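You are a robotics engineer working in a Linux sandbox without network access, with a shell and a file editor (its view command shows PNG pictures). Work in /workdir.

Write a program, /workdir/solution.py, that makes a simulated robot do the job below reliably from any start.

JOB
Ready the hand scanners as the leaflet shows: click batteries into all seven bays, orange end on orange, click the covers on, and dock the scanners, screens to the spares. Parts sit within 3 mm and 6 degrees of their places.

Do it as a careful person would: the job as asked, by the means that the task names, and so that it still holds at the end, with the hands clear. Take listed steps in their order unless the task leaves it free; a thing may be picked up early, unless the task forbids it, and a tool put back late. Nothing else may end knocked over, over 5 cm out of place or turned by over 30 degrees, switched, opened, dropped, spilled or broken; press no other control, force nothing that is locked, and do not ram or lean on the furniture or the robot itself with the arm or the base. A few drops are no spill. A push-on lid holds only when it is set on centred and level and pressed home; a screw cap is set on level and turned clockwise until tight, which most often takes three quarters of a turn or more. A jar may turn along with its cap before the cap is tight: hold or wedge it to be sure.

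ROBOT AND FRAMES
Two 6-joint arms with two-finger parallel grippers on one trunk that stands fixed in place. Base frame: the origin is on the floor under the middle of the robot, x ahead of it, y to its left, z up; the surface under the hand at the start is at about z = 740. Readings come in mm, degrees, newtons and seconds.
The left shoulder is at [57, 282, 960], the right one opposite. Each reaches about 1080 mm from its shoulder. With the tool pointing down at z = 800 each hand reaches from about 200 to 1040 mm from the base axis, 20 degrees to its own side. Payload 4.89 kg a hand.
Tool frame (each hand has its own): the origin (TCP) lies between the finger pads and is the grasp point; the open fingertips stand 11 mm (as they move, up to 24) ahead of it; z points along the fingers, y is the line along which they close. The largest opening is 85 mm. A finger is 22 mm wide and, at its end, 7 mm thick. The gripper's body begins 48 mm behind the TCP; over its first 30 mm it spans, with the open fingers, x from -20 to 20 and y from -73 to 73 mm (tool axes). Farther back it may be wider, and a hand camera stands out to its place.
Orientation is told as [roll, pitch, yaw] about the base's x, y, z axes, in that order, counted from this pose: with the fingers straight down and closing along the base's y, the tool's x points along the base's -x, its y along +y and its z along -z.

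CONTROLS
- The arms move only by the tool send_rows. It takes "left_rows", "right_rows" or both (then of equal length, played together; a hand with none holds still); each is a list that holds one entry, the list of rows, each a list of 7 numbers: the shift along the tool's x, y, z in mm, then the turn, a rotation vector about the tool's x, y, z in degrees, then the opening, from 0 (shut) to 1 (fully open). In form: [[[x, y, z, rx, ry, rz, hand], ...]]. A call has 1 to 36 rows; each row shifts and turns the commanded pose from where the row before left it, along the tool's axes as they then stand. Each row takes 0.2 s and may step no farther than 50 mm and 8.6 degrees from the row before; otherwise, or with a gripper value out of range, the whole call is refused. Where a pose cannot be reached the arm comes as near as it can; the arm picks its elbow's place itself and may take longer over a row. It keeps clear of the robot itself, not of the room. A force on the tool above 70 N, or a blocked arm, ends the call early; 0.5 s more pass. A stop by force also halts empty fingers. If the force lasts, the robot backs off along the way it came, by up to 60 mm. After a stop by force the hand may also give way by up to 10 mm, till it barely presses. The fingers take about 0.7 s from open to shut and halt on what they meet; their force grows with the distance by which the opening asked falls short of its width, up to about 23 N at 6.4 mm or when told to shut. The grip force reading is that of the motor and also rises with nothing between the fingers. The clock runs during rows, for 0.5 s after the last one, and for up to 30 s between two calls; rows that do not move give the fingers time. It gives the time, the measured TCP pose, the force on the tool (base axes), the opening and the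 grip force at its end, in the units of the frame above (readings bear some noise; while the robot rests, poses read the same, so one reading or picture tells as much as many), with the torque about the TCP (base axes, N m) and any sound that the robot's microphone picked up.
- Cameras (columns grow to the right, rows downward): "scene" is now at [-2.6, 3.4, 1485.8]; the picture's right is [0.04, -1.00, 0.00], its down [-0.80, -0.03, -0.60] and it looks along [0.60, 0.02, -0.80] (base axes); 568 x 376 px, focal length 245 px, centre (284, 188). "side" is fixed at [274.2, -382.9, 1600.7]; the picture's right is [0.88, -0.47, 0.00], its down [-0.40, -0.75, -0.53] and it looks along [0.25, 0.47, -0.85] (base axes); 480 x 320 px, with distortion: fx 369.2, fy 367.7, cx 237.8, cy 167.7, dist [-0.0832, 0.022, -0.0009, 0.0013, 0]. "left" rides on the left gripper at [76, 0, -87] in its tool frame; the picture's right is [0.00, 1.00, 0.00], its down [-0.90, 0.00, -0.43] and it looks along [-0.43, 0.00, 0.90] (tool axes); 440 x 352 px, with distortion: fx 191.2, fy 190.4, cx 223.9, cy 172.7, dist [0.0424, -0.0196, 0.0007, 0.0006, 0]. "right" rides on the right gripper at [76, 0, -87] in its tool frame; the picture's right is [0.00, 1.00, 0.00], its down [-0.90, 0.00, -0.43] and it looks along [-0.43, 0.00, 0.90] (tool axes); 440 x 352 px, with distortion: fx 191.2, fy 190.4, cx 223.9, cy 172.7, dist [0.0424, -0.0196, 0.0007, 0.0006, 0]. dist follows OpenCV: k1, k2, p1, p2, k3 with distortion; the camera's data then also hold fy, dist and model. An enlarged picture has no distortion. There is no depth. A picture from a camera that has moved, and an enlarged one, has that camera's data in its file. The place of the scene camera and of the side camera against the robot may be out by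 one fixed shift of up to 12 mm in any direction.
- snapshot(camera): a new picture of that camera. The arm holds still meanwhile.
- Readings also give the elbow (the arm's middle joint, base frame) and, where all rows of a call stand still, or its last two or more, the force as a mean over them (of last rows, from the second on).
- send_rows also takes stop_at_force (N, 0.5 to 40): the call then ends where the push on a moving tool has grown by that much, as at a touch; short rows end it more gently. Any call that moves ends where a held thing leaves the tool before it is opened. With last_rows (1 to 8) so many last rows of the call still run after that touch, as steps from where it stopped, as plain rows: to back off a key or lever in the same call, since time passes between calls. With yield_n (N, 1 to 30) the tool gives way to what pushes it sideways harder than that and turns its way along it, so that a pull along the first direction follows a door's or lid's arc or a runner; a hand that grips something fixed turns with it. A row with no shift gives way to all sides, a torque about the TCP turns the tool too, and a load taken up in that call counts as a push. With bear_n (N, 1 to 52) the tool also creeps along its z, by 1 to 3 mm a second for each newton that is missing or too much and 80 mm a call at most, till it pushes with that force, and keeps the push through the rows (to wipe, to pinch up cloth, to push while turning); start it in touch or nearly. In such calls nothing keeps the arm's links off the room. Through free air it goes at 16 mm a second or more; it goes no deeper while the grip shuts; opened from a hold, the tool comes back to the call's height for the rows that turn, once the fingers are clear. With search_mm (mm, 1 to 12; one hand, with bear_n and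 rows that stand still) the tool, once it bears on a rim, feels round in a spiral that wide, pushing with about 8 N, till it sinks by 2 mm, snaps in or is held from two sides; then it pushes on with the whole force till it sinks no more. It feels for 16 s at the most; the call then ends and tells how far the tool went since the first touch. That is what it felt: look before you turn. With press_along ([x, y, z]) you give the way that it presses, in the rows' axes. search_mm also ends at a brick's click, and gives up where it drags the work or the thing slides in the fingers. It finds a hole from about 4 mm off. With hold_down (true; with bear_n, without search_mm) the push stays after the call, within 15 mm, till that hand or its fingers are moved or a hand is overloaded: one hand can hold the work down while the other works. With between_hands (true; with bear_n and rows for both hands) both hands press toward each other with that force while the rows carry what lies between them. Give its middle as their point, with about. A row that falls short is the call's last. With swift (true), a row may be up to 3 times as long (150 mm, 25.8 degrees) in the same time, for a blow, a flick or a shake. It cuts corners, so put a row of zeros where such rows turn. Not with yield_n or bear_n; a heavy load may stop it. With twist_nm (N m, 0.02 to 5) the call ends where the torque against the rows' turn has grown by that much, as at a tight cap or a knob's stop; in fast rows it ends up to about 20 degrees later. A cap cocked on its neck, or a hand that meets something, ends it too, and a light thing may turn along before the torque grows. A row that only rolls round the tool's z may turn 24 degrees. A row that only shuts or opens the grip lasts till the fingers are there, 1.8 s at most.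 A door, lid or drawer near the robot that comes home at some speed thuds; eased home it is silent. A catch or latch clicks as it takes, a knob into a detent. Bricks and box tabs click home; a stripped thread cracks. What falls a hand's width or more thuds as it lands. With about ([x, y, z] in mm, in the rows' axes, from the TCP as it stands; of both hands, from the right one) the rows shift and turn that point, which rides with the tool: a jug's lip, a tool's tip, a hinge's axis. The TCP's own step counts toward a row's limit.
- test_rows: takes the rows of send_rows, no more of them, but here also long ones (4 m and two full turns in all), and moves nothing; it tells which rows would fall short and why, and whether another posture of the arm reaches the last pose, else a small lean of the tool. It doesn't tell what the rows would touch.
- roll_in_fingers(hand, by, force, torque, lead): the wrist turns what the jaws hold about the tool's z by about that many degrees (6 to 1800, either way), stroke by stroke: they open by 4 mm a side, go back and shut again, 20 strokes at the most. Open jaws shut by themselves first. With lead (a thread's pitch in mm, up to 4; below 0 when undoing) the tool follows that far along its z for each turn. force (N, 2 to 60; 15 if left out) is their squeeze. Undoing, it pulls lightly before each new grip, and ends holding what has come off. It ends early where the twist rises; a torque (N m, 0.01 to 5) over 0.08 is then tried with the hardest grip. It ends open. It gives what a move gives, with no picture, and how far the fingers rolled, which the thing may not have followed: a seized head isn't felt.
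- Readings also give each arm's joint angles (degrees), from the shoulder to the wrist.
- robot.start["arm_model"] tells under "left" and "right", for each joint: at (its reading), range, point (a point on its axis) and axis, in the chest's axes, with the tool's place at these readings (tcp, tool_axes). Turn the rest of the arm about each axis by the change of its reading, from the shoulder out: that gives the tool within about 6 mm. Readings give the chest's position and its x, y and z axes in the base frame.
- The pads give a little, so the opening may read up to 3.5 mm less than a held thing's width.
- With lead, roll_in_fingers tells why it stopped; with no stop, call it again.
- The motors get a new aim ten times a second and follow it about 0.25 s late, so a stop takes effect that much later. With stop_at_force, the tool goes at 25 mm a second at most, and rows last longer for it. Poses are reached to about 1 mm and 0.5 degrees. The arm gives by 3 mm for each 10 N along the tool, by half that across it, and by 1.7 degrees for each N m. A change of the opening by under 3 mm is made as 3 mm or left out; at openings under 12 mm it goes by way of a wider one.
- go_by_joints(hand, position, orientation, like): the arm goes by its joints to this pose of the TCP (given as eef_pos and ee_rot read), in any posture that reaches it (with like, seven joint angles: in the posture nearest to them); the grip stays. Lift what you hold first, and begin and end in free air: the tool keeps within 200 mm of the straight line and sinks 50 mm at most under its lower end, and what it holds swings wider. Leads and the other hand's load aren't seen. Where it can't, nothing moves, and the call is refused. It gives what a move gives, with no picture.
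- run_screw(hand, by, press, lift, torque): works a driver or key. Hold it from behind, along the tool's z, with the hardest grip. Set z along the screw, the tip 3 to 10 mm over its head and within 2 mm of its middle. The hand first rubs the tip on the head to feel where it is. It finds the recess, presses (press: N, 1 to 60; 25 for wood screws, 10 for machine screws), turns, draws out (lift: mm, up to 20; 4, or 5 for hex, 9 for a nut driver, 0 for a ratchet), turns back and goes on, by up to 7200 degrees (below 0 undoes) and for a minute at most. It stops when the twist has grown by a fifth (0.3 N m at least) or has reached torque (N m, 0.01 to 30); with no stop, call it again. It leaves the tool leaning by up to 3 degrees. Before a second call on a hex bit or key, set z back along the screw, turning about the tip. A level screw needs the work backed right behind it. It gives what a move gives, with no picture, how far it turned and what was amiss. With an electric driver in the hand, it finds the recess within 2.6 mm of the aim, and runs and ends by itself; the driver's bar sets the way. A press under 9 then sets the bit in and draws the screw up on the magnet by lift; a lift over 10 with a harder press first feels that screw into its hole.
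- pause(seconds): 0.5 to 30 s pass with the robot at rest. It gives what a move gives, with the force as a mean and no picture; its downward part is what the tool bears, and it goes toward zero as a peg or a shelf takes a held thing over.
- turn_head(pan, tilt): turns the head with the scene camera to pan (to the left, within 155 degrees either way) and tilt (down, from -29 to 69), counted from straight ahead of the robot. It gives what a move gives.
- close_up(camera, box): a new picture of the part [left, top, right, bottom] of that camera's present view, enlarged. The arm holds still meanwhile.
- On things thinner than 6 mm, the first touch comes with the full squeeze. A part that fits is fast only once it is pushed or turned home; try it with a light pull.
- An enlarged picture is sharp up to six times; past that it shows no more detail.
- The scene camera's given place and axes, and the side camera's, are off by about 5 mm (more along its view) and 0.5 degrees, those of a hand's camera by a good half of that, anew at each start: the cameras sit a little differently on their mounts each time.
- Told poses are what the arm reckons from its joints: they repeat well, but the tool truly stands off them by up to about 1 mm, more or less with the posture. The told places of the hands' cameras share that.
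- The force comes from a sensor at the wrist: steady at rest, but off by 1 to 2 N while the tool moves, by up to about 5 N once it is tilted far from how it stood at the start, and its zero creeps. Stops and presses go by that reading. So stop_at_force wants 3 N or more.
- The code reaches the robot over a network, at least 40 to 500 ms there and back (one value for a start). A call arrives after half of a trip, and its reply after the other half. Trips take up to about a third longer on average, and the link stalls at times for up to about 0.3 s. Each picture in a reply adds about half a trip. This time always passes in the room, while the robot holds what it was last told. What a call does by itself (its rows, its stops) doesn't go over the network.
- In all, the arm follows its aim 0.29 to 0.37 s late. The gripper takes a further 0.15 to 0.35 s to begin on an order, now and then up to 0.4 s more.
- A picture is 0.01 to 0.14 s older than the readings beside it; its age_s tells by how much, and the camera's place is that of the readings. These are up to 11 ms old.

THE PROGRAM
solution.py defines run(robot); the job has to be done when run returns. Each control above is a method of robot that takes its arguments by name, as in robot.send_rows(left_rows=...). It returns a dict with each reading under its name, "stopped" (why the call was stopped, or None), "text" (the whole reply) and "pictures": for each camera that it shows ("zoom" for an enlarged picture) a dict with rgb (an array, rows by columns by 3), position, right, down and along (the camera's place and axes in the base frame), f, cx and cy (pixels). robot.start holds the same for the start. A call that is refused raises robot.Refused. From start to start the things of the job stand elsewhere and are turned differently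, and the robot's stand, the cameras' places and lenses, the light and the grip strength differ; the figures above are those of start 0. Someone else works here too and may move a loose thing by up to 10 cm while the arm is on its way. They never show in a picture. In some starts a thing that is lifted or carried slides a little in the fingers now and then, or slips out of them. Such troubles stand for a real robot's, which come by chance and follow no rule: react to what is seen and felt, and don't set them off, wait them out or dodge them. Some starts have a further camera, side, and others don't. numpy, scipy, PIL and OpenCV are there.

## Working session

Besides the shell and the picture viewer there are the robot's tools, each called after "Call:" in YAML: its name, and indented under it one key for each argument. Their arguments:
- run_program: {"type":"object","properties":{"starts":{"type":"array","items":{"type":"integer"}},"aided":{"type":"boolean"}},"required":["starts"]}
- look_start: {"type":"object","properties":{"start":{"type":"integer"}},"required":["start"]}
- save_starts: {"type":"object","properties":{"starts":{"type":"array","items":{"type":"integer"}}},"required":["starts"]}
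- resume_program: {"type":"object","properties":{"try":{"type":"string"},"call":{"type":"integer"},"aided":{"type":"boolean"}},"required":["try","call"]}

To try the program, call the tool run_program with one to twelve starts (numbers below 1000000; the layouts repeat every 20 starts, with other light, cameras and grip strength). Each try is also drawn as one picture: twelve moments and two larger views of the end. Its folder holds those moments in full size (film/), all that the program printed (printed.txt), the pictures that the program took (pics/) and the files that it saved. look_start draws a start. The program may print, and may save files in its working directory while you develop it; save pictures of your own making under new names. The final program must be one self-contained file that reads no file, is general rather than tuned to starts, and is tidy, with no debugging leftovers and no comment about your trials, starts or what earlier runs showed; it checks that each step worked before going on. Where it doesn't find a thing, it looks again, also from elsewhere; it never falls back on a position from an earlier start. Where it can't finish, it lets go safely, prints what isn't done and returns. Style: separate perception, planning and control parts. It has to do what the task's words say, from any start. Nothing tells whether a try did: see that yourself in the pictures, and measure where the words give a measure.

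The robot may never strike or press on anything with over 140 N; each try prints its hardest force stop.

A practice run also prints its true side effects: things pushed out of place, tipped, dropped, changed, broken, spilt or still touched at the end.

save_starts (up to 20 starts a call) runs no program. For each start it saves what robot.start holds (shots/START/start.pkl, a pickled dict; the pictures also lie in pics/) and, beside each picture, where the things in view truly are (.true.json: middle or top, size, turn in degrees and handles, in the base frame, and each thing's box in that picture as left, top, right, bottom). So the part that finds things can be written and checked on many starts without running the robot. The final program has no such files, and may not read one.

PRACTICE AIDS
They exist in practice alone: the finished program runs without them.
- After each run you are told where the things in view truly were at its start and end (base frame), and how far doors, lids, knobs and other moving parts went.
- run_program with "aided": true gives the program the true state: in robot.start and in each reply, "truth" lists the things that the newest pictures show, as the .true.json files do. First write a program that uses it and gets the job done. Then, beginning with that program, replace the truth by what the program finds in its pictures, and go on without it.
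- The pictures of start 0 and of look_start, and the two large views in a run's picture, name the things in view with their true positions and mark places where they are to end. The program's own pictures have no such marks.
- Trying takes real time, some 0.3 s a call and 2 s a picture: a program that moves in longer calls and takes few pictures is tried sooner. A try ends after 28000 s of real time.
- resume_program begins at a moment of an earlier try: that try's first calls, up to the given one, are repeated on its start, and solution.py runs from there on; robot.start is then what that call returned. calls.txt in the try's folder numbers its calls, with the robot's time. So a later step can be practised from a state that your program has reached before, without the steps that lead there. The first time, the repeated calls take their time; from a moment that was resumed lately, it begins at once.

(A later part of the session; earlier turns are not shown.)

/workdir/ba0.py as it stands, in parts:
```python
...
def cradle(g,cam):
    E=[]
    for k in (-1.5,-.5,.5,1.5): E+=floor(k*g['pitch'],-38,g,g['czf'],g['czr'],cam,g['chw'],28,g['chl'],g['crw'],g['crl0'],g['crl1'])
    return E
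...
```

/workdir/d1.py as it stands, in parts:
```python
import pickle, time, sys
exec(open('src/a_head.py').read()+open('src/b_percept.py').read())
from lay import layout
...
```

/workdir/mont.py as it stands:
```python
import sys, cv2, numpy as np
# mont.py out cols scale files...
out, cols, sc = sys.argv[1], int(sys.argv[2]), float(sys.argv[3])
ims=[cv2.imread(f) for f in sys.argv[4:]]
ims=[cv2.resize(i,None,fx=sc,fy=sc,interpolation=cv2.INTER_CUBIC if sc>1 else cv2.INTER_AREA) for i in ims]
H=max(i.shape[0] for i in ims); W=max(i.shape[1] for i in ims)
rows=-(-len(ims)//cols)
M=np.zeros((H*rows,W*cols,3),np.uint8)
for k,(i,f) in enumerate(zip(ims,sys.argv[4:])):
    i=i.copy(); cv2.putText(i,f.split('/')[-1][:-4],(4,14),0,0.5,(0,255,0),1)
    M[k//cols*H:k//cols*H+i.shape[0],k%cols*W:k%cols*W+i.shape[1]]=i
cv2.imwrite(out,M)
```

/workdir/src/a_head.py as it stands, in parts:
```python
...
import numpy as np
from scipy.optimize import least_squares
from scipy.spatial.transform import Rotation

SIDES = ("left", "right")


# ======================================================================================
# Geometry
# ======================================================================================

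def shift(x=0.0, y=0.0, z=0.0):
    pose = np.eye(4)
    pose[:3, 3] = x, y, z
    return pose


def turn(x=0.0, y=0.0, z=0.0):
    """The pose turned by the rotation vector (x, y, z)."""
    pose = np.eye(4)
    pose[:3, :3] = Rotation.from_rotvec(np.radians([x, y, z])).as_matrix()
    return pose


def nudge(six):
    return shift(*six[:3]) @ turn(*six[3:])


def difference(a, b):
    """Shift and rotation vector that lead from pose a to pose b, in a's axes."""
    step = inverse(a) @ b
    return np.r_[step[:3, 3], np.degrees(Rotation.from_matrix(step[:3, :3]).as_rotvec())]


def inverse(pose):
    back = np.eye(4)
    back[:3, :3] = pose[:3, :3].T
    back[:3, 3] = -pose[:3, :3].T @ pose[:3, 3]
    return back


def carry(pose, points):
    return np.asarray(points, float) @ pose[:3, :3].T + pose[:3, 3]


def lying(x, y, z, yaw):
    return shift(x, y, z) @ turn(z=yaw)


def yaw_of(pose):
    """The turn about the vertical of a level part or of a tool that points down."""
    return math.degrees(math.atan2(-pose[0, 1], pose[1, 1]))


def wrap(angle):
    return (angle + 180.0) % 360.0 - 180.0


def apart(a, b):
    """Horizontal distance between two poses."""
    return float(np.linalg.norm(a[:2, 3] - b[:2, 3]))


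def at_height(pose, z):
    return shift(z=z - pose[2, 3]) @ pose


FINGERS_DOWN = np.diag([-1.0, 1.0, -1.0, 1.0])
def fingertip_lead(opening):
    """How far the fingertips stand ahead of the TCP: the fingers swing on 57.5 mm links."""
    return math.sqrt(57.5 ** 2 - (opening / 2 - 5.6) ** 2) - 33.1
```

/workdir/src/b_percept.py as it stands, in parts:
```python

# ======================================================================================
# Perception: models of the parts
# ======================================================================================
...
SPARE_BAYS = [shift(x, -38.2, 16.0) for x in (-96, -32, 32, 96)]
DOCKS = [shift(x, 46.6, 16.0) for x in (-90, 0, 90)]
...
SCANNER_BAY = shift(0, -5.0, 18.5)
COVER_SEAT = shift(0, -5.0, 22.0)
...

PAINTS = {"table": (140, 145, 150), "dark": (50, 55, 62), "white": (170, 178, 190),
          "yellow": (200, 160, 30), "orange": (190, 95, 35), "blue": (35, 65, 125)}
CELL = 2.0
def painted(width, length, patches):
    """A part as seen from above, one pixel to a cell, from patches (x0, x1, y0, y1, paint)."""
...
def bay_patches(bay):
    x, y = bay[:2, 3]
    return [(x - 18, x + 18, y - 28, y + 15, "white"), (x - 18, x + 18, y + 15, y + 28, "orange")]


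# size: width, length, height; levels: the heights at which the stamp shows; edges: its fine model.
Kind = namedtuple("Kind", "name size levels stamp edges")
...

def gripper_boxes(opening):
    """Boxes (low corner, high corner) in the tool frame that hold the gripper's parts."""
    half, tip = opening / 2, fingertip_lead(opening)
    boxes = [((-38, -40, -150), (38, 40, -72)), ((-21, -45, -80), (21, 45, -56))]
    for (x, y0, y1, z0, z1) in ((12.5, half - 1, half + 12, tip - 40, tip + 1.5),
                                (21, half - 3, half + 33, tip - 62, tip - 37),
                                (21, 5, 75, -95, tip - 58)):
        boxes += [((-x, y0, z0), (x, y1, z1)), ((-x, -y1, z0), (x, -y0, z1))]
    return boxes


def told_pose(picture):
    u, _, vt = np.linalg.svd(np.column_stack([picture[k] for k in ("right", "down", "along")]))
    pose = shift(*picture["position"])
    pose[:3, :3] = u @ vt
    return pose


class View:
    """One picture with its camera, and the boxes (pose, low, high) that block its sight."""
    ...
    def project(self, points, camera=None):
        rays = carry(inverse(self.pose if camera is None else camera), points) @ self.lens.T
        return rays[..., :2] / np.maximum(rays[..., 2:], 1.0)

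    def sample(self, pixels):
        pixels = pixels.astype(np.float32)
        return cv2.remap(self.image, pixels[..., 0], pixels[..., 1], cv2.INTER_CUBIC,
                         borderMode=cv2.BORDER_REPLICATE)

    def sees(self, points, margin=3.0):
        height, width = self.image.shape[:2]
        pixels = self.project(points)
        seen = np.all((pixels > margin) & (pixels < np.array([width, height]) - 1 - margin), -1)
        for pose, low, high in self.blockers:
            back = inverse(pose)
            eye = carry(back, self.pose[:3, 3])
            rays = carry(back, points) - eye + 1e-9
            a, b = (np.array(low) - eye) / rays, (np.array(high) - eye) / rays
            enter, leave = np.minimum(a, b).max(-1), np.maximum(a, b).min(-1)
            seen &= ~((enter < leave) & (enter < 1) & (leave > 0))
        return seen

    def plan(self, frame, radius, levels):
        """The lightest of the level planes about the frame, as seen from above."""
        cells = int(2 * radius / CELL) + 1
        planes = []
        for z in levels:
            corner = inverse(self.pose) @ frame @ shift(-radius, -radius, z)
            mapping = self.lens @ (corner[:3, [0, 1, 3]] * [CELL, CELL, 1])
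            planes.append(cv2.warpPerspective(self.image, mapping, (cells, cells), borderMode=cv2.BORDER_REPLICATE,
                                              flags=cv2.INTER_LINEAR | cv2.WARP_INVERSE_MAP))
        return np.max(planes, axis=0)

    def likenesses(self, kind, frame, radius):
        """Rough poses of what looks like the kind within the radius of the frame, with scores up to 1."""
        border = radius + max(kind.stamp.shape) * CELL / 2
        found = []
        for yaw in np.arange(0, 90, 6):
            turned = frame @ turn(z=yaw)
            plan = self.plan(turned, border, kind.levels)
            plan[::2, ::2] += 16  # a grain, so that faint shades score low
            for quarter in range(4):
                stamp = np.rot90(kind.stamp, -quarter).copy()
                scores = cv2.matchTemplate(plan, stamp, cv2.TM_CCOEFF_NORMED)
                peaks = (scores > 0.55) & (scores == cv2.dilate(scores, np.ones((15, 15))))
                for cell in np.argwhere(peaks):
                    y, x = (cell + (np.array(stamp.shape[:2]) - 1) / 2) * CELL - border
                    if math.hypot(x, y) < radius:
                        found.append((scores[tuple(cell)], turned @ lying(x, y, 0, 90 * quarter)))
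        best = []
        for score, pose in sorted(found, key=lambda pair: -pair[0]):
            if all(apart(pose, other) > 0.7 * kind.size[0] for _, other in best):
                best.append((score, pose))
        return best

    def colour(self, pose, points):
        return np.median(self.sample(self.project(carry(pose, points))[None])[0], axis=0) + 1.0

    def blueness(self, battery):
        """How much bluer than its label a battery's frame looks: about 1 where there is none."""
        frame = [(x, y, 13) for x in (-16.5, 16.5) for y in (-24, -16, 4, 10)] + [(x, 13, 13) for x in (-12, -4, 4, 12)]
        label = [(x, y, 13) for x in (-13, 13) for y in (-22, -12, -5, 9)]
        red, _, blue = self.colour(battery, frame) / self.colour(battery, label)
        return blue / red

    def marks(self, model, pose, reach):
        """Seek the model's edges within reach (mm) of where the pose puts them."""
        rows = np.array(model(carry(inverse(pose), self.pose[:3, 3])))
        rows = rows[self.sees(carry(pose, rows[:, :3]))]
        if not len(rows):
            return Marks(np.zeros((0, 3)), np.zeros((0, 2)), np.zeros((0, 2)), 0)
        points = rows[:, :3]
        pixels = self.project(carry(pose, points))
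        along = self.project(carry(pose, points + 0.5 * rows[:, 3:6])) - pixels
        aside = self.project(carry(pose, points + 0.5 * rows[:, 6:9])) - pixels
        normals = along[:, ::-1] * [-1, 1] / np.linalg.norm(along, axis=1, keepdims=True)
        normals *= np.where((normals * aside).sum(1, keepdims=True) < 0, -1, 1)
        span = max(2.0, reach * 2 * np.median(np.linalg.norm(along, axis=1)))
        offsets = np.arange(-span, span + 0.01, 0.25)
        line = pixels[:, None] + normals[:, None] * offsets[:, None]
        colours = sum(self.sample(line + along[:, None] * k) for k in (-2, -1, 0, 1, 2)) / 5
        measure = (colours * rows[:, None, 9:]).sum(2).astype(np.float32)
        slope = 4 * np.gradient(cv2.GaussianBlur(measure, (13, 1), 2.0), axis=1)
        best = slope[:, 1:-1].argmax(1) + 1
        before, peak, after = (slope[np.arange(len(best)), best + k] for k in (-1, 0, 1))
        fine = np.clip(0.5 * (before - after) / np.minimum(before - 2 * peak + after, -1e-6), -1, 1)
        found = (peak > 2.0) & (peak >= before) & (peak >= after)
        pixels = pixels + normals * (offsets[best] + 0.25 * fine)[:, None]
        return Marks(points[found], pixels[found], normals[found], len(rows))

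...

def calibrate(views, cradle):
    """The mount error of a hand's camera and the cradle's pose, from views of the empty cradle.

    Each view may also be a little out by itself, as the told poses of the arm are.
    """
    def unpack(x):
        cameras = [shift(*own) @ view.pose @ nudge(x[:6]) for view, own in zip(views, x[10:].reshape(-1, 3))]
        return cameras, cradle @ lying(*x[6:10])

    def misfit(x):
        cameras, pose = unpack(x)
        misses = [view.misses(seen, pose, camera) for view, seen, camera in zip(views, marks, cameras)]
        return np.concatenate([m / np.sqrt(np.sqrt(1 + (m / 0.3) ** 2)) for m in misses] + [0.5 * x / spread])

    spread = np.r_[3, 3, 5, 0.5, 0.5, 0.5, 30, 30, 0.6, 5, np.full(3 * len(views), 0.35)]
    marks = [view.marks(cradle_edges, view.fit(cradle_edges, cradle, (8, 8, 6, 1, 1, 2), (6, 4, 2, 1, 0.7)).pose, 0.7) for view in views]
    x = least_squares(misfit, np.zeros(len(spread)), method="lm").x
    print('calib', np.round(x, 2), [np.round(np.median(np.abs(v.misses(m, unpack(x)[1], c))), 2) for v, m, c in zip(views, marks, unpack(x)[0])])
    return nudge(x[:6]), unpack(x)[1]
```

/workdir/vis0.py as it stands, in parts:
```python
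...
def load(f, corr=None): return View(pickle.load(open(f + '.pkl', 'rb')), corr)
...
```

```bash
cd /workdir && mkdir -p src/old && mv src/e?.py src/x_hand.py src/b_percept_old.py src/old/ && python3 - <<'EOF'
s=open('src/b_percept.py').read()
# kinds
a=s.index('# size: width'); b=s.index('# ======================================================================================\n# Perception: pictures')
s=s[:a]+'''# size: width, length and height; stamp: its look at the levels, to be matched with at least that
# score; edges: its fine model.
Kind = namedtuple("Kind", "name size stamp levels score edges")

CRADLE = Kind("cradle", (270, 155, 44),
              painted(262, 146, [(-135, 135, -78, 78, "dark"), *sum(map(bay_patches, SPARE_BAYS), [])]),
              (16,), 0.68, cradle_edges)
SCANNER = Kind("scanner", (56, 150, 22),
               painted(62, 158, [(-28, 28, -75, 75, "dark"), (-28, 28, -75, -40, "yellow"),
                                 (-28, 28, 29, 54, "yellow"), (-18, 18, -33, 23, "grey")]),
               (22,), 0.62, scanner_edges)
BAY = Kind("bay", (36, 56, 0), painted(42, 62, [(-21, 21, -31, 31, "dark"), *bay_patches(shift())]),
           (0,), 0.7, None)
BATTERY = Kind("battery", (36, 56, 13),
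               painted(38, 58, [(-18, 18, -28, 15, "blue"), (-15, 15, -25, 11, "white"),
                                (-18, 18, 15, 28, "orange")]),
               (13,), 0.55, battery_edges)
COVER = Kind("cover", (44, 64, 12), painted(54, 74, [(-22, 22, -32, 32, "dark")]), (0, 12), 0.72, cover_edges)


'''+s[b:]
s=s.replace('''PAINTS = {"table": (140, 145, 150), "dark": (50, 55, 62), "white": (170, 178, 190),
''','''PAINTS = {"table": (140, 145, 150), "grey": (90, 95, 102), "dark": (50, 55, 62), "white": (170, 178, 190),
''')
s=s.replace('''    def likenesses(self, kind, frame, radius):
        """Rough poses of what looks like the kind within the radius of the frame, with scores up to 1."""''','''    def find(self, kind, frame, radius):
        """Rough poses of what looks like the kind within the radius of the frame, the best first."""''')
s=s.replace("peaks = (scores > 0.55) &","peaks = (scores > kind.score) &")
s=s.replace('''        for score, pose in sorted(found, key=lambda pair: -pair[0]):
            if all(apart(pose, other) > 0.7 * kind.size[0] for _, other in best):
                best.append((score, pose))
        return best
''','''        for score, pose in sorted(found, key=lambda pair: -pair[0]):
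            if all(apart(pose, other) > 0.7 * kind.size[0] for other in best):
                if kind is not BATTERY or self.blueness(pose) > 1.6:
                    best.append(pose)
                    log('      like', kind.name, round(float(score), 2), fmt(pose))  #DBG
        return best
''')
a=s.index('def gripper_boxes'); b=s.index('def told_pose')
s=s[:a]+'''def gripper_boxes(opening):
    """Boxes (low corner, high corner) in the tool frame that hold the gripper's parts."""
    half, tip = opening / 2, fingertip_lead(opening)
    boxes = [((-38, -40, -150), (38, 40, -72)), ((-21, -45, -80), (21, 45, -56))]
    for x, y0, y1, z0, z1 in ((11.5, half - 1, half + 6.5, tip - 7, tip + 1),
                              (12, half - 1, half + 13, tip - 40, tip - 6.5),
                              (21, half - 3, half + 33, tip - 62, tip - 37),
                              (21, 5, 75, -95, tip - 58)):
        boxes += [((-x, y0, z0), (x, y1, z1)), ((-x, -y1, z0), (x, -y0, z1))]
    return boxes


def body(kind, pose, margin=1.0):
    """The box (pose, low corner, high corner) that holds a part."""
    width, length, height = kind.size
    return pose, (-width / 2 - margin, -length / 2 - margin, 0), (width / 2 + margin, length / 2 + margin, height + margin)


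'''+s[b:]
a=s.index('def calibrate')
s=s[:a]+'''def calibrate(views, cradle):
    """The mount error of a hand's camera and the cradle's pose, from views of the empty cradle.

    Each view may also be a little out by itself, as the told poses of the arm are.
    """
    def unpack(x):
        slips = x[10:].reshape(-1, 3)
        return [shift(*own) @ view.pose @ nudge(x[:6]) for view, own in zip(views, slips)], cradle @ lying(*x[6:10])

    def misfit(x):
        cameras, pose = unpack(x)
        misses = [view.misses(seen, pose, camera) for view, seen, camera in zip(views, marks, cameras)]
        return np.concatenate([m / (1 + (m / 0.3) ** 2) ** 0.25 for m in misses] + [0.5 * x / spread])

    marks = []
    for view in views:
        rough = view.find(CRADLE, cradle, 25) or [cradle]
        fit = view.fit(cradle_edges, rough[0], (8, 8, 6, 1, 1, 3), (6, 4, 2, 1, 0.7))
        log('   cal view', fmt(fit))  #DBG
        if fit.support < 0.7:
            raise Trouble("the cradle is not where it was seen")
        marks.append(view.marks(cradle_edges, fit.pose, 0.7))
    spread = np.r_[3, 3, 5, 0.5, 0.5, 0.5, 30, 30, 0.5, 5, np.full(3 * len(views), 0.35)]
    x = least_squares(misfit, np.zeros(len(spread)), method="lm").x
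    log('   calib', np.round(x, 2).tolist())  #DBG
    if np.abs(x[10:]).max() > 1.8:
        raise Trouble("the views of the cradle disagree")
    return nudge(x[:6]), unpack(x)[1]
'''
open('src/b_percept.py','w').write(s)
h=open('src/a_head.py').read()
h=h.replace('from scipy.optimize import least_squares','from scipy.optimize import least_squares, linear_sum_assignment')
h=h.replace('''SIDES = ("left", "right")
''','''SIDES = ("left", "right")
TABLE = 740.0


class Trouble(Exception):
    """A step did not go as planned."""
#DBG{
import pickle, time
LOG = open('log.txt', 'w')
CALLS = [0]
def log(*a):
    print(*a, file=LOG, flush=True)
def fmt(p):
    if isinstance(p, tuple): return fmt(p[0]) + ' sup %.2f n %d' % p[1:]
    return '[%.1f %.1f %.1f | %.1f %.1f %.1f]' % (*p[:3, 3], *Rotation.from_matrix(p[:3, :3]).as_euler('xyz', degrees=True))
def keep(name, picture, **more):
    name = '%03d_%s' % (CALLS[0], name)
    pickle.dump(dict(picture, **more), open(name + '.pkl', 'wb'))
#DBG}
''')
open('src/a_head.py','w').write(h)
EOF
cat > src/c_scene.py <<'EOF'


# ======================================================================================
# Perception: what lies where
# ======================================================================================

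EMPTY, CHARGED, COVERED, DOCKED = range(4)
WORK_AREA = shift(650, 0, TABLE)
WORK_RADIUS = 540.0

# How far a guess may be out, as three shifts and three turns.
ON_TABLE = (5, 5, 0.4, 0.05, 0.05, 6)
ON_HOST = (5, 5, 2.5, 0.1, 0.1, 4)
ANYHOW = (8, 8, 8, 10, 10, 8)


class Scanner:
    def __init__(self, pose):
        self.pose, self.stage = pose, EMPTY


class Scene:
    """Where the parts were last seen, and how far the job has come."""

    def __init__(self):
        self.cradle = None
        self.scanners, self.batteries, self.covers = [], [], []
        self.spares = [False] * len(SPARE_BAYS)
        self.docked = [False] * len(DOCKS)
        self.overview = None

    def lying_scanners(self):
        return [scanner for scanner in self.scanners if scanner.stage < DOCKED]

    def seated_batteries(self):
        seats = [self.cradle @ bay for bay, filled in zip(SPARE_BAYS, self.spares) if filled]
        return seats + [scanner.pose @ SCANNER_BAY for scanner in self.scanners if scanner.stage == CHARGED]

    def wanted(self, kind):
        """How many parts of the kind are still to be put in."""
        stages = [scanner.stage for scanner in self.scanners]
        if kind is BATTERY:
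            return self.spares.count(False) + stages.count(EMPTY)
        return stages.count(EMPTY) + stages.count(CHARGED)

    def loose(self, kind):
        return self.batteries if kind is BATTERY else self.covers

    def bodies(self):
        """The boxes of all known parts."""
        boxes = [(self.cradle, (-135, -78, 0), (135, 78, 19)), (self.cradle, (-125, 28, 0), (125, 65, 44))]
        boxes += [body(SCANNER, scanner.pose, 0) for scanner in self.scanners]
        boxes += [body(COVER, scanner.pose @ COVER_SEAT, 0) for scanner in self.scanners if scanner.stage >= COVERED]
        boxes += [body(BATTERY, pose, 0) for pose in self.batteries + self.seated_batteries()]
        return boxes + [body(COVER, pose, 0) for pose in self.covers]

    def read(self, view):
        """Take the parts' places from a view of the whole table."""
        self.overview = view
        cradles = self.sightings(view, CRADLE)
        scanners = self.sightings(view, SCANNER)
        if not cradles or len(scanners) < self.docked.count(False):
            raise Trouble("the cradle or a scanner is not to be seen")
        self.cradle = cradles[0]
        if not self.scanners:
            self.scanners = [Scanner(pose) for pose in scanners[:len(DOCKS)]]
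        known = self.lying_scanners()
        if known:
            moves = [[apart(scanner.pose, pose) for pose in scanners] for scanner in known]
            for k, seen in zip(*linear_sum_assignment(np.sqrt(moves))):
                known[k].pose = scanners[seen]
        self.batteries, self.covers = [], []
        self.read_loose(view)

    def read_loose(self, view, area=WORK_AREA, radius=WORK_RADIUS):
        """Add the loose batteries and covers that the view shows and that aren't known yet."""
        capped = [scanner.pose @ COVER_SEAT for scanner in self.scanners if scanner.stage >= COVERED]
        for kind, seated in ((BATTERY, self.seated_batteries()), (COVER, capped)):
            loose = self.loose(kind)
            for pose in self.sightings(view, kind, area, radius) if len(loose) < self.wanted(kind) else ():
                known = all(apart(view.lifted(kind, pose, other[2, 3]), other) > 20 for other in seated + loose)
                if known and len(loose) < self.wanted(kind):
                    loose.append(self.resting(view, kind, pose))

    def resting(self, view, kind, pose):
        """The pose of a part seen as if on the table, lifted onto the cradle or scanner under it."""
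        hosts = [(CRADLE, self.cradle, 17.0)] + [(SCANNER, scanner.pose, 21.0) for scanner in self.lying_scanners()]
        for host, frame, height in hosts:
            lifted = view.lifted(kind, pose, TABLE + height)
            if np.all(np.abs(carry(inverse(frame), lifted[:3, 3])[:2]) < np.array(host.size[:2]) / 2):
                return lifted
        return pose

    @staticmethod
    def sightings(view, kind, area=WORK_AREA, radius=WORK_RADIUS):
        fits = [(rough, view.fit(kind.edges, rough, (2, 2, 0.1, 0.01, 0.01, 3), (4, 2, 1.5)))
                for rough in view.find(kind, area, radius)]
        return [fit.pose if fit.support > 0.6 else rough for rough, fit in fits]

    def strangeness(self, points):
        """The share of the points at which the overview shows neither the table nor a known part."""
        view, eye = self.overview, self.overview.pose[:3, 3]
        ground = eye + (points - eye) * (TABLE - eye[2]) / (points[:, 2:] - eye[2])
        colours = view.sample(view.project(points)[None])[0]
        table = np.median(view.plan(shift(*ground.mean(0)), 100, (0,)), axis=(0, 1))
        odd = np.abs(colours / table - 1).max(1) > 0.45
        grown = [(pose, np.array(low) - 4, np.array(high) + 4) for pose, low, high in self.bodies()]
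        return float(np.mean(odd & ~view.hidden(ground, grown)))

    def correct(self, cradle):
        """Shift all that the overview showed by as much as it was wrong about the cradle."""
        error = shift(*(cradle - self.cradle)[:2, 3])
        self.overview.pose = error @ self.overview.pose
        self.cradle = cradle
        for scanner in self.scanners:
            scanner.pose = error @ scanner.pose
        self.batteries, self.covers = ([error @ pose for pose in poses] for poses in (self.batteries, self.covers))
        return error


def sight(view, kind, guess, radius):
    """The exact pose of the part of that kind that lies nearest to the guess."""
    level = lying(*guess[:3, 3], yaw_of(guess))
    for rough in sorted(view.find(kind, level, radius), key=lambda pose: apart(pose, guess)):
        if kind is COVER and abs(wrap(yaw_of(rough) - yaw_of(guess))) > 90:
            rough = rough @ turn(z=180)
        fit = view.fit(kind.edges, rough, ON_TABLE, (3, 2, 1, 0.7))
        log('   sight', kind.name, fmt(fit))  #DBG
        if fit.support < 0.85:
            fit = view.fit(kind.edges, rough, ANYHOW, (5, 4, 3, 2, 1, 0.7))
            log('   sight anyhow', kind.name, fmt(fit))  #DBG
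        if fit.support > 0.7:
            return fit.pose
    raise Trouble(f"the {kind.name} is not where it was seen")
EOF
python3 - <<'EOF'
s=open('/workdir/src/b_percept.py').read()
a=s.index('    def sees('); b=s.index('    def plan(')
s=s[:a]+'''    def hidden(self, points, boxes):
        hidden = np.zeros(len(points), bool)
        for pose, low, high in boxes:
            back = inverse(pose)
            eye = carry(back, self.pose[:3, 3])
            rays = carry(back, points) - eye + 1e-9
            a, b = (np.array(low) - eye) / rays, (np.array(high) - eye) / rays
            enter, leave = np.minimum(a, b).max(-1), np.maximum(a, b).min(-1)
            hidden |= (enter < leave) & (enter < 1) & (leave > 0)
        return hidden

    def sees(self, points):
        pixels = self.project(points)
        framed = np.all((pixels > 3) & (pixels < np.array(self.image.shape[1::-1]) - 4), -1)
        return framed & ~self.hidden(points, self.blockers)

    def lifted(self, kind, pose, z):
        """The pose at that height at which the part would look the same."""
        ray = carry(pose, (0, 0, kind.size[2])) - self.pose[:3, 3]
        return shift(*ray * (z - pose[2, 3]) / ray[2]) @ pose

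'''+s[b:]
open('/workdir/src/b_percept.py','w').write(s)
EOF
cat > src/d_plan.py <<'EOF'


# ======================================================================================
# Planning
# ======================================================================================

CARRY_HEIGHT = TABLE + 72.0
FINGER_GAP = 3.0
CAMERA = np.array([76.0, 0.0, -87.0])
SIGHT_LINE = np.array([-0.43, 0.0, 0.903])
TIP_HEIGHTS = {"battery": 5.5, "cover": 4.0, "scanner": 4.0}

# tool: the tool's pose in the part's frame; width: what lies between the fingers.
Grip = namedtuple("Grip", "tool width")
Transfer = namedtuple("Transfer", "cost side grip seat")


class Kinematics:
    """One arm's joints: where they put the tool, and whether they can follow a way."""

    def __init__(self, model, chest):
        self.moving = [k for k, (low, high) in enumerate(model["range"]) if high > low]
        self.rest = np.array(model["at"])[self.moving]
        self.limits = np.array(model["range"])[self.moving]
        self.points = carry(chest, model["point"])[self.moving]
        axes = np.array(model["axis"])[self.moving] @ chest[:3, :3].T
        self.axes = axes / np.linalg.norm(axes, axis=1, keepdims=True)
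        self.cross = np.array([np.cross(np.eye(3), axis) for axis in self.axes])
        tool = shift(*model["tcp"])
        tool[:3, :3] = Rotation.from_matrix(np.transpose(model["tool_axes"])).as_matrix()
        self.tool = chest @ tool

    def forward(self, joints):
        """The tool's pose, and its shift and turn for a degree of each joint."""
        pose, points, axes = np.eye(4), [], []
        for angle, point, axis, cross in zip(np.radians(joints - self.rest), self.points, self.axes, self.cross):
            points.append(pose[:3, :3] @ point + pose[:3, 3])
            axes.append(pose[:3, :3] @ axis)
            link = np.eye(4)
            link[:3, :3] += math.sin(angle) * cross + (1 - math.cos(angle)) * cross @ cross
            link[:3, 3] = point - link[:3, :3] @ point
            pose = pose @ link
        pose = pose @ self.tool
        shifts = np.radians(np.cross(axes, pose[:3, 3] - np.array(points)))
        return pose, np.hstack([shifts, axes]).T

    def solve(self, joints, goal):
        """The joints near the given ones that put the tool at the goal, or None."""
        for _ in range(25):
            pose, slopes = self.forward(joints)
            miss = (difference(pose, goal).reshape(2, 3) @ pose[:3, :3].T).ravel()
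            if np.abs(miss).max() < 0.3:
                return joints
            step = np.linalg.solve(slopes.T @ slopes + 1e-3 * np.eye(len(joints)), slopes.T @ miss)
            joints = joints + step * min(1.0, 25 / np.abs(step).max())
        return None

    def room(self, joints):
        """How far the joints are from the nearest of their limits, and the elbow from being straight."""
        spare = np.minimum(joints - self.limits[:, 0], self.limits[:, 1] - joints)
        return float((spare - (0, 0, 10, 0, 0, 0)).min())

    def strain(self, *poses):
        """A cost that grows near the limits of the joints: infinite if a pose is out of reach."""
        joints, least = self.rest, math.inf
        for pose in poses:
            joints = self.solve(joints, pose)
            if joints is None:
                return math.inf
            joints[-1] = wrap(joints[-1])
            least = min(least, self.room(joints))
        return 600 / least if least > 8 else math.inf

    def follows(self, joints, poses):
        for pose in poses:
            joints = self.solve(joints, pose)
            if joints is None or self.room(joints) < 1:
                return False
        return True


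def sweeps(start, goal):
    """The ways from start to goal as lists of poses, the wrist's shorter way round first."""
    _, _, z, w = Rotation.from_matrix(start[:3, :3].T @ goal[:3, :3]).as_quat()
    roll = wrap(2 * math.degrees(math.atan2(z, w)))
    swing = difference(start, goal @ turn(z=-roll))
    for angle in (roll, roll - math.copysign(360, roll)):
        count = int(max(abs(angle) / 33, np.linalg.norm(swing[3:]) / 16, np.linalg.norm(swing[:3]) / 160)) + 1
        yield [start @ nudge(swing * k / count) @ turn(z=angle * k / count) for k in range(1, count + 1)]


def route(arm, joints, start, goal, height, lane):
    """Up to the height, back to x = lane, across with the wrist's turn, and out and down again."""
    def in_lane(pose):
        return shift(x=min(0.0, lane - pose[0, 3])) @ pose

    above_start, above_goal = (at_height(pose, max(height, pose[2, 3])) for pose in (start, goal))
    for sweep in sweeps(in_lane(above_start), in_lane(above_goal)):
        poses = [above_start, in_lane(above_start), *sweep, above_goal, goal]
        if arm.follows(joints, poses):
            return poses
    raise Trouble("the arm has no way there")


def tool_pose(x, y, z, yaw=0.0, pitch=0.0):
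    return lying(x, y, z, yaw) @ turn(y=pitch) @ FINGERS_DOWN


def viewpoint(target, distance, yaw, pitch=0.0):
    """The tool's pose at which its camera looks at the target point from that distance."""
    tool = tool_pose(0, 0, 0, yaw, pitch)
    return shift(*(target - carry(tool, CAMERA + distance * SIGHT_LINE))) @ tool


def over_part(grasp):
    """Where the camera sees the whole part before the fingers go down to it."""
    return grasp @ shift(-18, 0, -64)


def over_seat(tool):
    """Where the camera sees the seat beside the part in the fingers."""
    return shift(z=46) @ tool @ shift(x=-46)


def grips(kind):
    """The grips from above: across the part or along it, at its middle or to either side."""
    width, length, _ = kind.size
    for span, yaws in ((width, (90, -90)), (length, (0, 180))):
        if span + 2 * FINGER_GAP < 85:
            for yaw in yaws:
                for aside in (0, -6, 6) if span == width else (0,):
                    height = TIP_HEIGHTS[kind.name] + fingertip_lead(span)
                    yield Grip(lying(0, aside, height, yaw) @ FINGERS_DOWN, span)


def awkwardness(scene, kind, part, grip):
    """A cost for a grip: off the part's middle, close to other things, the camera far out."""
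    tool = part @ grip.tool
    steps = np.linspace(0, 1, 7)
    boxes = gripper_boxes(grip.width + 2 * FINGER_GAP)[2:8]
    points = carry(tool, [(x, y, high[2]) for low, high in boxes
                          for x in low[0] + steps * (high[0] - low[0]) for y in low[1] + steps * (high[1] - low[1])])
    clearance = 10.0
    for pose, low, high in scene.bodies():
        if apart(pose, part) > 10:
            local = carry(inverse(pose), points)
            beside = np.maximum(local - high, np.array(low) - local)
            clearance = min(clearance, np.maximum(beside[:, :2].max(1), 4 * beside[:, 2]).min())
    overhang = carry(tool, CAMERA)[0] - scene.cradle[0, 3] - 70
    log('      grip', fmt(grip.tool), round(clearance, 1), round(scene.strangeness(points), 2), round(overhang)) if VERBOSE else 0  #DBG
    return (25 * max(0.0, 4 - clearance) + 2000 * scene.strangeness(points) + 2 * max(0.0, overhang)
            + 2 * abs(grip.tool[1, 3]) + 50 * (grip.width > kind.size[0]))


def transfers(scene, arms, kind, seats):
    """For each loose part of the kind and each seat, the easiest way to bring it there."""
    options = list(grips(kind))
    twins = (0, 180) if kind is COVER else (0,)

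    def strains(pose, above):
        cache = {}
        for side in SIDES:
            for k, grip in enumerate(options):
                key = side, round(yaw_of(grip.tool))
                if key not in cache:
                    cache[key] = arms[side].strain(pose @ grip.tool, above(pose @ grip.tool))
                yield (side, k), cache[key]

    endings = [[(seat @ turn(z=twin), dict(strains(seat @ turn(z=twin), over_seat))) for twin in twins] for seat in seats]
    table = []
    for part in scene.loose(kind):
        costs = [awkwardness(scene, kind, part, grip) for grip in options]
        taking = dict(strains(part, over_part))
        table.append([min((Transfer(costs[k] + strain + putting[side, k] + apart(part, seat) / 20, side, options[k], seat)
                           for seat, putting in ending for (side, k), strain in taking.items()),
                          key=lambda transfer: transfer.cost) for ending in endings])
    return table


def next_transfer(scene, arms, kind, seats):
    """The part for the first of the seats and how to bring it, so that the other seats get theirs too."""
    table = transfers(scene, arms, kind, seats)
    costs = [[min(transfer.cost, 1e6) for transfer in row] for row in table]
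    for part, seat in zip(*linear_sum_assignment(costs)) if table else ():
        if seat == 0 and table[part][0].cost < math.inf:
            return part, table[part][0]
    raise Trouble(f"no {kind.name} is in sight and reach")


# The right hand takes a scanner by its black end, with the camera on the side of the screen,
# leaning so that it reaches the docks and sees the whole scanner.
TOP_GRIP = Grip(shift(0, 63, 11) @ turn(x=90) @ turn(z=-90) @ turn(y=-20), 56.0)
UPRIGHT = turn(z=180) @ turn(x=90) @ shift(0, 75, -11)


def meeting_place(cradle, slope):
    """A scanner's pose before the cradle as it changes hands, its black end up to the right."""
    x, y, _ = carry(cradle, (110, -185, 0))
    return lying(x, y, CARRY_HEIGHT + 55 * slope / 55, 180) @ turn(x=slope)


def scanner_grip(scene, arm, scanner):
    """The left hand's easiest grip on a scanner that is to go to the meeting place, with its cost."""
    options = []
    for grip in grips(SCANNER):
        strain = arm.strain(scanner @ grip.tool, over_part(scanner @ grip.tool))
        strain += arm.strain(*(meeting_place(scene.cradle, slope) @ grip.tool for slope in (0, 55)))
        options.append((strain + awkwardness(scene, SCANNER, scanner, grip), grip))
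    return min(options, key=lambda option: option[0])
EOF
cat > p1.py <<'EOF'
import pickle, time, sys, os
os.chdir('/workdir/tmp'); sys.path.insert(0,'/workdir')
exec(''.join(open('../src/'+f+'.py').read() for f in ('a_head','b_percept','c_scene','d_plan')))
os.chdir('/workdir')
VERBOSE=False
print(np.round(TOP_GRIP.tool,2)); print(np.round(lying(0,0,0,-90)@UPRIGHT,2))
for i in map(int,sys.argv[1:]):
    s=pickle.load(open(f'shots/{i}/start.pkl','rb'))
    arms={h:Kinematics(s['arm_model'][h],shift(*s['chest position'])) for h in SIDES}
    pic=pickle.load(open(f'survey/{i}.pkl','rb')); sc=Scene(); t=time.time()
    cache=f'tmp/scene{i}.pkl'
    if os.path.exists(cache): sc=pickle.load(open(cache,'rb'))
    else: sc.read(View(pic,told_pose(pic))); pickle.dump(sc,open(cache,'wb'))
    out=[]; t=time.time()
    def d(tr): return '%s%d%s:%d'%(tr.side[0],tr.grip.width,{0:'',6:'+',-6:'-'}[round(tr.grip.tool[1,3])],tr.cost)
    for k in range(7):
        seats=[sc.cradle@b for b,f in zip(SPARE_BAYS,sc.spares) if not f]+[x.pose@SCANNER_BAY for x in sc.scanners if x.stage==EMPTY]
        j,tr=next_transfer(sc,arms,BATTERY,seats); sc.batteries.pop(j); out.append(d(tr))
        if k<4: sc.spares[k]=True
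        else: sc.scanners[k-4].stage=CHARGED
    out.append('|')
    for k in range(3):
        seats=[x.pose@COVER_SEAT for x in sc.scanners if x.stage==CHARGED]
        j,tr=next_transfer(sc,arms,COVER,seats); sc.covers.pop(j); out.append(d(tr)); sc.scanners[k].stage=COVERED
    out.append('|')
    for x in sc.scanners:
        c,g=scanner_grip(sc,arms['left'],x.pose); out.append('%.0f'%c)
    m=meeting_place(sc.cradle,55)@TOP_GRIP.tool
    out.append('| R %.0f'%arms['right'].strain(m,m@shift(z=-70)))
    for dk in DOCKS:
        g=sc.cradle@dk@UPRIGHT@TOP_GRIP.tool; out.append('%.0f'%arms['right'].strain(g,shift(z=70)@g))
    out.append('| cal')
    for h in SIDES:
        out+=['%.0f'%arms[h].strain(viewpoint(carry(sc.cradle,(0,-38,16)),dd,y,p)) for dd,y,p in ((230,0,0),(180,75,10),(180,-75,10),(180,0,20))]
    print(i,' '.join(out),'t',round(time.time()-t,1),flush=True)
EOF
python3 p1.py $(seq 0 19)
```

```text
[[ 0.    1.   -0.    0.  ]
 [-0.34  0.   -0.94 63.  ]
 [-0.94  0.    0.34 11.  ]
 [ 0.    0.    0.    1.  ]]
[[ -0.  -0.   1. -11.]
 [  1.  -0.   0.  -0.]
 [  0.   1.   0.  75.]
 [  0.   0.   0.   1.]]
0 r36:43 l36:41 r56:169 l36:33 r36:42 r36:43 r36:39 | l64:115 r44:42 l44:119 | 75 94 54 | R 30 16 11 9 | cal 12 12 10 9 9 12 9 15 t 1.6
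1 l36:31 l36:82 r36:91 r56:169 r36:36 l36:44 r36:35 | r44:34 l44:29 r44:23 | 34 25 27 | R 18 11 10 9 | cal 10 10 13 21 9 10 8 14 t 1.6
2 l36:34 l36:30 r36-:50 r36+:137 r36:31 r36:88 r36+:83 | l44:39 l44:67 r44:27 | 113 130 76 | R 20 13 10 9 | cal 9 9 11 16 9 11 9 16 t 1.6
3 l36:32 l36:34 r36:31 r56:75 l36:59 r36:38 r36+:347 | l44:40 r44:43 r44:25 | 35 42 30 | R 19 15 11 10 | cal 9 9 10 14 10 12 9 19 t 1.7
4 l36:30 l36:37 r36:28 r36:28 r36:125 l36:53 l36+:79 | r44:30 l44:40 l44-:51 | 30 33 78 | R 18 13 10 9 | cal 10 10 13 23 9 11 9 16 t 1.5
5 l36:30 l36:39 r36:33 r36:23 l36:29 r36-:57 r36:44 | l44:40 r44:31 l44:43 | 38 27 55 | R 18 11 9 9 | cal 10 10 14 24 9 10 9 13 t 1.5
6 l36:33 l36:34 l36:100 r36:94 r56:320 r56:119 l36:85 | r44:41 l44:74 l44:45 | 40 70 32 | R 24 13 10 9 | cal 9 9 9 11 9 11 9 15 t 1.6
7 l36:43 l56:157 r36:35 r36:39 r36+:201 r56:339 r36:36 | l44:38 r44:37 l44:43 | 30 71 699 | R 15 19 13 11 | cal 11 10 14 32 11 15 11 33 t 1.7
8 l36:41 l36-:331 r36:28 l56:176 r36:34 l36:52 r56:101 | r44:34 l44:49 l44:56 | 49 46 62 | R 29 16 10 9 | cal 11 11 9 9 9 12 9 15 t 1.6
9 l36:27 l36:37 r36:102 r36:35 l36:59 r36:58 r36:40 | l44:29 l44:41 r44:29 | 26 37 30 | R 22 11 9 10 | cal 10 9 13 19 9 9 9 12 t 1.6
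10 l36:31 r36+:88 r36:31 l36:40 r56:136 r36:45 r36+:63 | l44:39 r44:53 r44:28 | 35 52 37 | R 32 10 9 11 | cal 9 9 9 12 10 9 10 10 t 1.6
11 l36:64 l36:40 r36:34 r36:48 r56:155 r36:48 l36:33 | l44:59 r44:23 l44:125 | 50 43 26 | R 23 11 9 10 | cal 9 9 11 15 9 10 9 12 t 1.6
12 l36:37 l36:35 l36:28 r36:23 r56:189 r36-:133 l36:53 | r44:26 l44:45 l64:93 | 34 42 39 | R 23 16 11 9 | cal 9 9 9 11 10 12 9 17 t 1.7
13 l36:39 r36:41 r36-:98 r36+:72 r36:34 l36+:81 r36:37 | r44:24 l44:38 r44:38 | 82 38 248 | R 19 26 13 10 | cal 9 9 10 14 11 15 10 29 t 1.6
14 l36:38 l36:32 r36:45 r36:103 r36-:103 r36:48 r36:34 | l64:95 l44:34 l44:45 | 44 52 39 | R 25 13 10 9 | cal 9 9 10 14 9 10 9 14 t 1.6Traceback (most recent call last):
  File "/workdir/p1.py", line 18, in <module>
    j,tr=next_transfer(sc,arms,BATTERY,seats); sc.batteries.pop(j); out.append(d(tr))
         ~~~~~~~~~~~~~^^^^^^^^^^^^^^^^^^^^^^^
  File "<string>", line 771, in next_transfer
Trouble: no battery is in sight and reach
```

```bash
cd /workdir && cat > p2.py <<'EOF'
import pickle, time, sys, os
os.chdir('/workdir/tmp'); sys.path.insert(0,'/workdir')
exec(''.join(open('../src/'+f+'.py').read() for f in ('a_head','b_percept','c_scene','d_plan')))
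os.chdir('/workdir')
s=pickle.load(open(f'shots/15/start.pkl','rb'))
arms={h:Kinematics(s['arm_model'][h],shift(*s['chest position'])) for h in SIDES}
print(np.round(arms['right'].points), np.round(arms['right'].axes,2))
sc=pickle.load(open('tmp/scene15.pkl','rb'))
print([fmt(b) for b in sc.batteries])
p=lying(920,-248,740,138)
for g in grips(BATTERY):
    if abs(g.tool[1,3])<1:
        print(yaw_of(p@g.tool),[None if (j:=arms['right'].solve(arms['right'].rest,q)) is None else np.round(j) for q in (p@g.tool,over_part(p@g.tool),at_height(p@g.tool,840))])
for x in range(900,1000,10): print(x, arms['right'].solve(arms['right'].rest,tool_pose(x,-248,840)))
EOF
python3 p2.py
```

```text
[[  60. -420.  960.]
 [  46. -282.  960.]
 [ 118. -407. 1381.]
 [ 481. -371. 1238.]
 [ 469. -245. 1238.]
 [ 569. -235. 1138.]] [[ 0.   0.   1. ]
 [-0.1  1.   0. ]
 [-0.1  1.   0. ]
 [ 0.1 -1.   0. ]
 [-1.  -0.1 -0. ]
 [ 0.  -0.  -1. ]]
['[669.2 -278.3 740.0 | 0.0 -0.0 -89.7]', '[533.7 -153.7 740.0 | -0.0 -0.0 11.5]', '[629.6 -50.3 740.0 | 0.0 -0.0 -13.6]', '[785.4 -276.8 740.0 | 0.0 -0.0 -65.9]', '[700.2 -361.3 740.0 | 0.0 0.0 170.9]', '[553.7 -296.0 740.0 | 0.0 0.0 -178.3]']
-132.00000000000003 [array([  3.,  67.,  40., 107.,  90., 135.]), array([  2.,  61.,  43., 104.,  90., 134.]), array([  3.,  64.,  36., 100.,  90., 135.])]
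48.0 [array([  3.,  67.,  40., 107.,  90., -45.]), array([  3.,  67.,  30.,  97.,  90., -45.]), array([  3.,  64.,  36., 100.,  90., -45.])]
138.0 [array([   3.,   67.,   40.,  107.,   90., -135.]), array([   3.,   62.,   41.,  103.,   90., -135.]), array([   3.,   64.,   36.,  100.,   90., -135.])]
-42.00000000000003 [array([  3.,  67.,  40., 107.,  90.,  45.]), array([ 2., 67., 32., 98., 90., 44.]), array([  3.,  64.,  36., 100.,  90.,  45.])]
900 [  2.56915286  59.50815304  44.290579   103.80816722  90.00029994
   2.56637505]
910 [  2.53942067  61.47806745  40.40926347 101.89050951  90.00106389
   2.53664506]
920 [ 2.51013744 63.59715425 36.21421764 99.815155   90.00098886  2.50736163]
930 [ 2.48149079 65.96944289 31.48837522 97.46298389 90.0008157   2.47871473]
940 [ 2.45340903 68.72418272 25.96299071 94.69586456 90.00036906  2.4506327 ]
950 [ 2.42620282 72.25922314 18.8080931  91.07242757 90.00081266  2.42342677]
960 [ 2.39902355 78.39135519  6.24182154 84.64996965 89.99922765  2.39624754]
970 None
980 None
990 None
```

```bash
cd /workdir && python3 - <<'EOF'
s=open('src/b_percept.py').read()
a=s.index('    def colour(self'); b=s.index('    def marks(')
s=s[:a]+'''    def blueness(self, battery):
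        """How much bluer than its label a battery's frame looks: about 1 where there is none."""
        x, y = np.meshgrid(np.arange(-19, 19.1), np.arange(-29, 15.1))
        colours = self.sample(self.project(carry(battery, np.dstack([x, y, np.full_like(x, 13)])))) + 10
        frame, label = np.percentile(colours[..., 2] / colours[..., 0], (88, 35))
        return frame / label

'''+s[b:]
s=s.replace("self.blueness(pose) > 1.6","self.blueness(pose) > 1.45")
open('src/b_percept.py','w').write(s)
s=open('src/c_scene.py').read()
a=s.index('    def strangeness'); b=s.index('    def correct')
s=s[:a]+'''    def strangeness(self, points):
        """The share of the points at which the overview shows neither the table nor a known part."""
        eye = self.overview.pose[:3, 3]
        ground = eye + (points - eye) * (TABLE - eye[2]) / (points[:, 2:] - eye[2])
        columns, rows = np.round((carry(inverse(WORK_AREA), ground)[:, :2] + WORK_RADIUS) / CELL).astype(int).T
        odd = self.clutter[np.clip(rows, 0, len(self.clutter) - 1), np.clip(columns, 0, len(self.clutter) - 1)]
        grown = [(pose, np.array(low) - 5, np.array(high) + 5) for pose, low, high in self.first_bodies]
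        return float(np.mean(odd & ~self.overview.hidden(ground, grown)))

'''+s[b:]
s=s.replace('''        self.read_loose(view)
''','''        self.read_loose(view)
        plan = np.clip(view.plan(WORK_AREA, WORK_RADIUS, (0,)), 1, 255).astype(np.uint8)
        self.clutter = np.abs(cv2.medianBlur(plan, 11) / cv2.medianBlur(plan, 101) - 1).max(2) > 0.45
        self.first_bodies = self.bodies()
''')
open('src/c_scene.py','w').write(s)
EOF
cat > d2.py <<'EOF'
import pickle, time, sys, os
os.chdir('/workdir/tmp'); sys.path.insert(0,'/workdir')
exec(''.join(open('../src/'+f+'.py').read() for f in ('a_head','b_percept','c_scene','d_plan')))
os.chdir('/workdir')
for i in range(20):
    pic=pickle.load(open(f'survey/{i}.pkl','rb')); sc=Scene(); v=View(pic,told_pose(pic)); sc.read(v); pickle.dump(sc,open(f'tmp/scene{i}.pkl','wb'))
    print(i,len(sc.batteries),len(sc.covers),np.round(sorted(v.blueness(b) for b in sc.batteries),2),np.round(max(v.blueness(shift(z=-13)@b) for b in [sc.cradle@b for b in SPARE_BAYS]+[x.pose@SCANNER_BAY for x in sc.scanners]),2),flush=True)
    cv2.imwrite(f'tmp/cl{i:02d}.png',(sc.clutter.T[::-1,::-1]*255).astype(np.uint8))
EOF
python3 d2.py && python3 p1.py $(seq 0 19) && python3 mont.py tmp/m.png 5 0.6 tmp/cl??.png
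```

```text
0 7 3 [1.59 1.7  1.8  1.94 2.1  2.11 2.18] 1.02
1 7 3 [1.98 2.08 2.14 2.16 2.2  2.22 2.24] 1.04
2 7 3 [1.99 2.1  2.24 2.26 2.3  2.31 2.33] 1.07
3 7 3 [1.94 2.06 2.11 2.14 2.15 2.25 2.31] 1.02
4 7 3 [2.31 2.35 2.39 2.4  2.41 2.43 2.43] 1.03
5 7 3 [1.83 1.85 1.86 2.01 2.04 2.08 2.11] 1.01
6 7 3 [1.78 1.81 1.84 1.87 1.88 1.98 2.1 ] 1.02
7 7 3 [1.67 1.85 1.95 1.99 2.   2.09 2.12] 1.04
8 7 3 [1.91 1.91 1.95 2.11 2.13 2.16 2.18] 1.02
9 7 3 [1.61 1.75 1.88 2.01 2.01 2.13 2.14] 1.02
10 7 3 [2.3  2.31 2.37 2.38 2.39 2.4  2.44] 1.03
11 7 3 [1.8  1.9  1.91 2.08 2.09 2.12 2.16] 1.01
12 7 3 [1.68 1.72 1.9  1.99 2.   2.01 2.1 ] 1.02
13 7 3 [1.84 2.1  2.1  2.13 2.13 2.16 2.17] 1.08
14 7 3 [1.92 1.98 2.03 2.07 2.08 2.14 2.23] 1.03
15 7 3 [1.55 2.05 2.06 2.07 2.12 2.16 2.2 ] 1.1
16 7 3 [1.93 2.03 2.03 2.11 2.23 2.24 2.3 ] 1.07
17 7 3 [2.15 2.24 2.27 2.31 2.35 2.36 2.36] 1.05
18 7 3 [2.31 2.34 2.37 2.39 2.39 2.4  2.42] 1.03
19 7 3 [2.21 2.24 2.31 2.32 2.35 2.37 2.37] 1.03
[[ 0.    1.   -0.    0.  ]
 [-0.34  0.   -0.94 63.  ]
 [-0.94  0.    0.34 11.  ]
 [ 0.    0.    0.    1.  ]]
[[ -0.  -0.   1. -11.]
 [  1.  -0.   0.  -0.]
 [  0.   1.   0.  75.]
 [  0.   0.   0.   1.]]
0 r36:43 l36:41 r36-:70 l36:33 r36:42 r36:43 r36:39 | l64:115 r44:36 l44:119 | 75 64 54 | R 30 16 11 9 | cal 12 12 10 9 9 12 9 15 t 1.2
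1 l36:31 l36:48 r36:36 r36:38 r36:36 l36:44 r36:35 | r44:34 l44:29 r44:23 | 34 25 27 | R 18 11 10 9 | cal 10 10 13 21 9 10 8 14 t 1.3
2 l36:34 l36:30 r36:38 r36:57 r36:31 r36+:86 r36:37 | l44:39 l44:46 r44:27 | 32 36 29 | R 20 13 10 9 | cal 9 9 11 16 9 11 9 16 t 1.3
3 l36:32 l36:34 r56:85 r36:27 l36:59 r36:38 r36:37 | l44:40 r44:43 r44:45 | 35 42 97 | R 19 15 11 10 | cal 9 9 10 14 10 12 9 19 t 1.3
4 l36:30 l36:37 r36:28 r36:28 r36:57 l36:67 l36-:100 | r44:30 l44:40 l44:32 | 30 33 25 | R 18 13 10 9 | cal 10 10 13 23 9 11 9 16 t 1.2
5 l36:30 l36:39 r36:33 r36:23 l36:29 r36+:64 r36:44 | l44:40 r44+:43 l44:43 | 24 27 36 | R 18 11 9 9 | cal 10 10 14 24 9 10 9 13 t 1.2
6 l36:33 l36:34 l36:38 r36:26 r36-:87 r56:130 l36:44 | r44:41 l44:74 l44:45 | 40 81 59 | R 24 13 10 9 | cal 9 9 9 11 9 11 9 15 t 1.3
7 l36:31 l36:43 r36:35 r36+:78 r36:73 r36:51 r36:63 | l44:38 r64:87 l44:43 | 30 23 26 | R 15 19 13 11 | cal 11 10 14 32 11 15 11 33 t 1.3
8 l36:41 l36+:52 r36:28 l36:38 r36:34 l36:52 r36:107 | r44:34 l64:85 l44:56 | 49 46 62 | R 29 16 10 9 | cal 11 11 9 9 9 12 9 15 t 1.3
9 l36:27 l36:37 r36:122 r36:35 l36:31 r36:51 r36:40 | l44:29 l44:41 r44:29 | 26 37 30 | R 22 11 9 10 | cal 10 9 13 19 9 9 9 12 t 1.3
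10 l36:31 r36:40 r56:84 l36:40 r36+:70 r36:45 r36:44 | l44:39 r44:53 r44:35 | 35 52 37 | R 32 10 9 11 | cal 9 9 9 12 10 9 10 10 t 1.2
11 l36:42 l56:110 r36:34 r36-:107 r56:114 r36:48 l36:26 | l44:46 r44:23 l44:125 | 37 36 107 | R 23 11 9 10 | cal 9 9 11 15 9 10 9 12 t 1.3
12 l36:37 l36:35 r36:27 r56:78 r56:94 r36:42 l36:53 | r44:26 l44:45 l64:93 | 34 42 39 | R 23 16 11 9 | cal 9 9 9 11 10 12 9 17 t 1.4
13 l36:39 r36:41 r36:31 r36+:52 r36:34 l36:55 r36:37 | r44:24 l44:38 r44:51 | 34 38 153 | R 19 26 13 10 | cal 9 9 10 14 11 15 10 29 t 1.3
14 l36:86 l36:32 r36:66 r36:29 r36:57 r36:48 r36:34 | l64:95 l44:34 l44:45 | 44 32 39 | R 25 13 10 9 | cal 9 9 10 14 9 10 9 14 t 1.3
15 l36:34 r56:153 r36+:72 r36:28 r36:36 r36:60 l36:51 | l44:24 l44:36 l44:29 | 22 24 25 | R 14 23 14 12 | cal 16 15 37 inf 11 16 12 inf t 1.4
16 l56:166 r36:37 r36:94 r56:80 r36+:163 l36:36 r36:49 | r44:29 l44:26 l44:36 | 34 302 54 | R 19 10 9 10 | cal 13 12 21 inf 9 9 9 12 t 1.3
17 l36:26 l36:38 r36:40 r36:30 r36:51 l36:56 l36:32 | r44+:66 l64:83 l44:29 | 31 23 26 | R 26 9 10 11 | cal 9 9 12 16 10 9 10 10 t 1.3
18 l36:35 r36:33 l56:85 r36:25 r36:44 r36+:83 l36+:70 | l44:51 r44:44 r64:118 | 44 72 35 | R 26 13 10 9 | cal 10 10 9 11 9 11 8 14 t 1.2
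19 l36:34 l36:58 l36:33 r36:99 l36:60 l36:51 r36:150 | l44:25 l44:40 r44:35 | 50 33 51 | R 28 9 10 11 | cal 10 9 13 17 11 9 11 10 t 1.3
```

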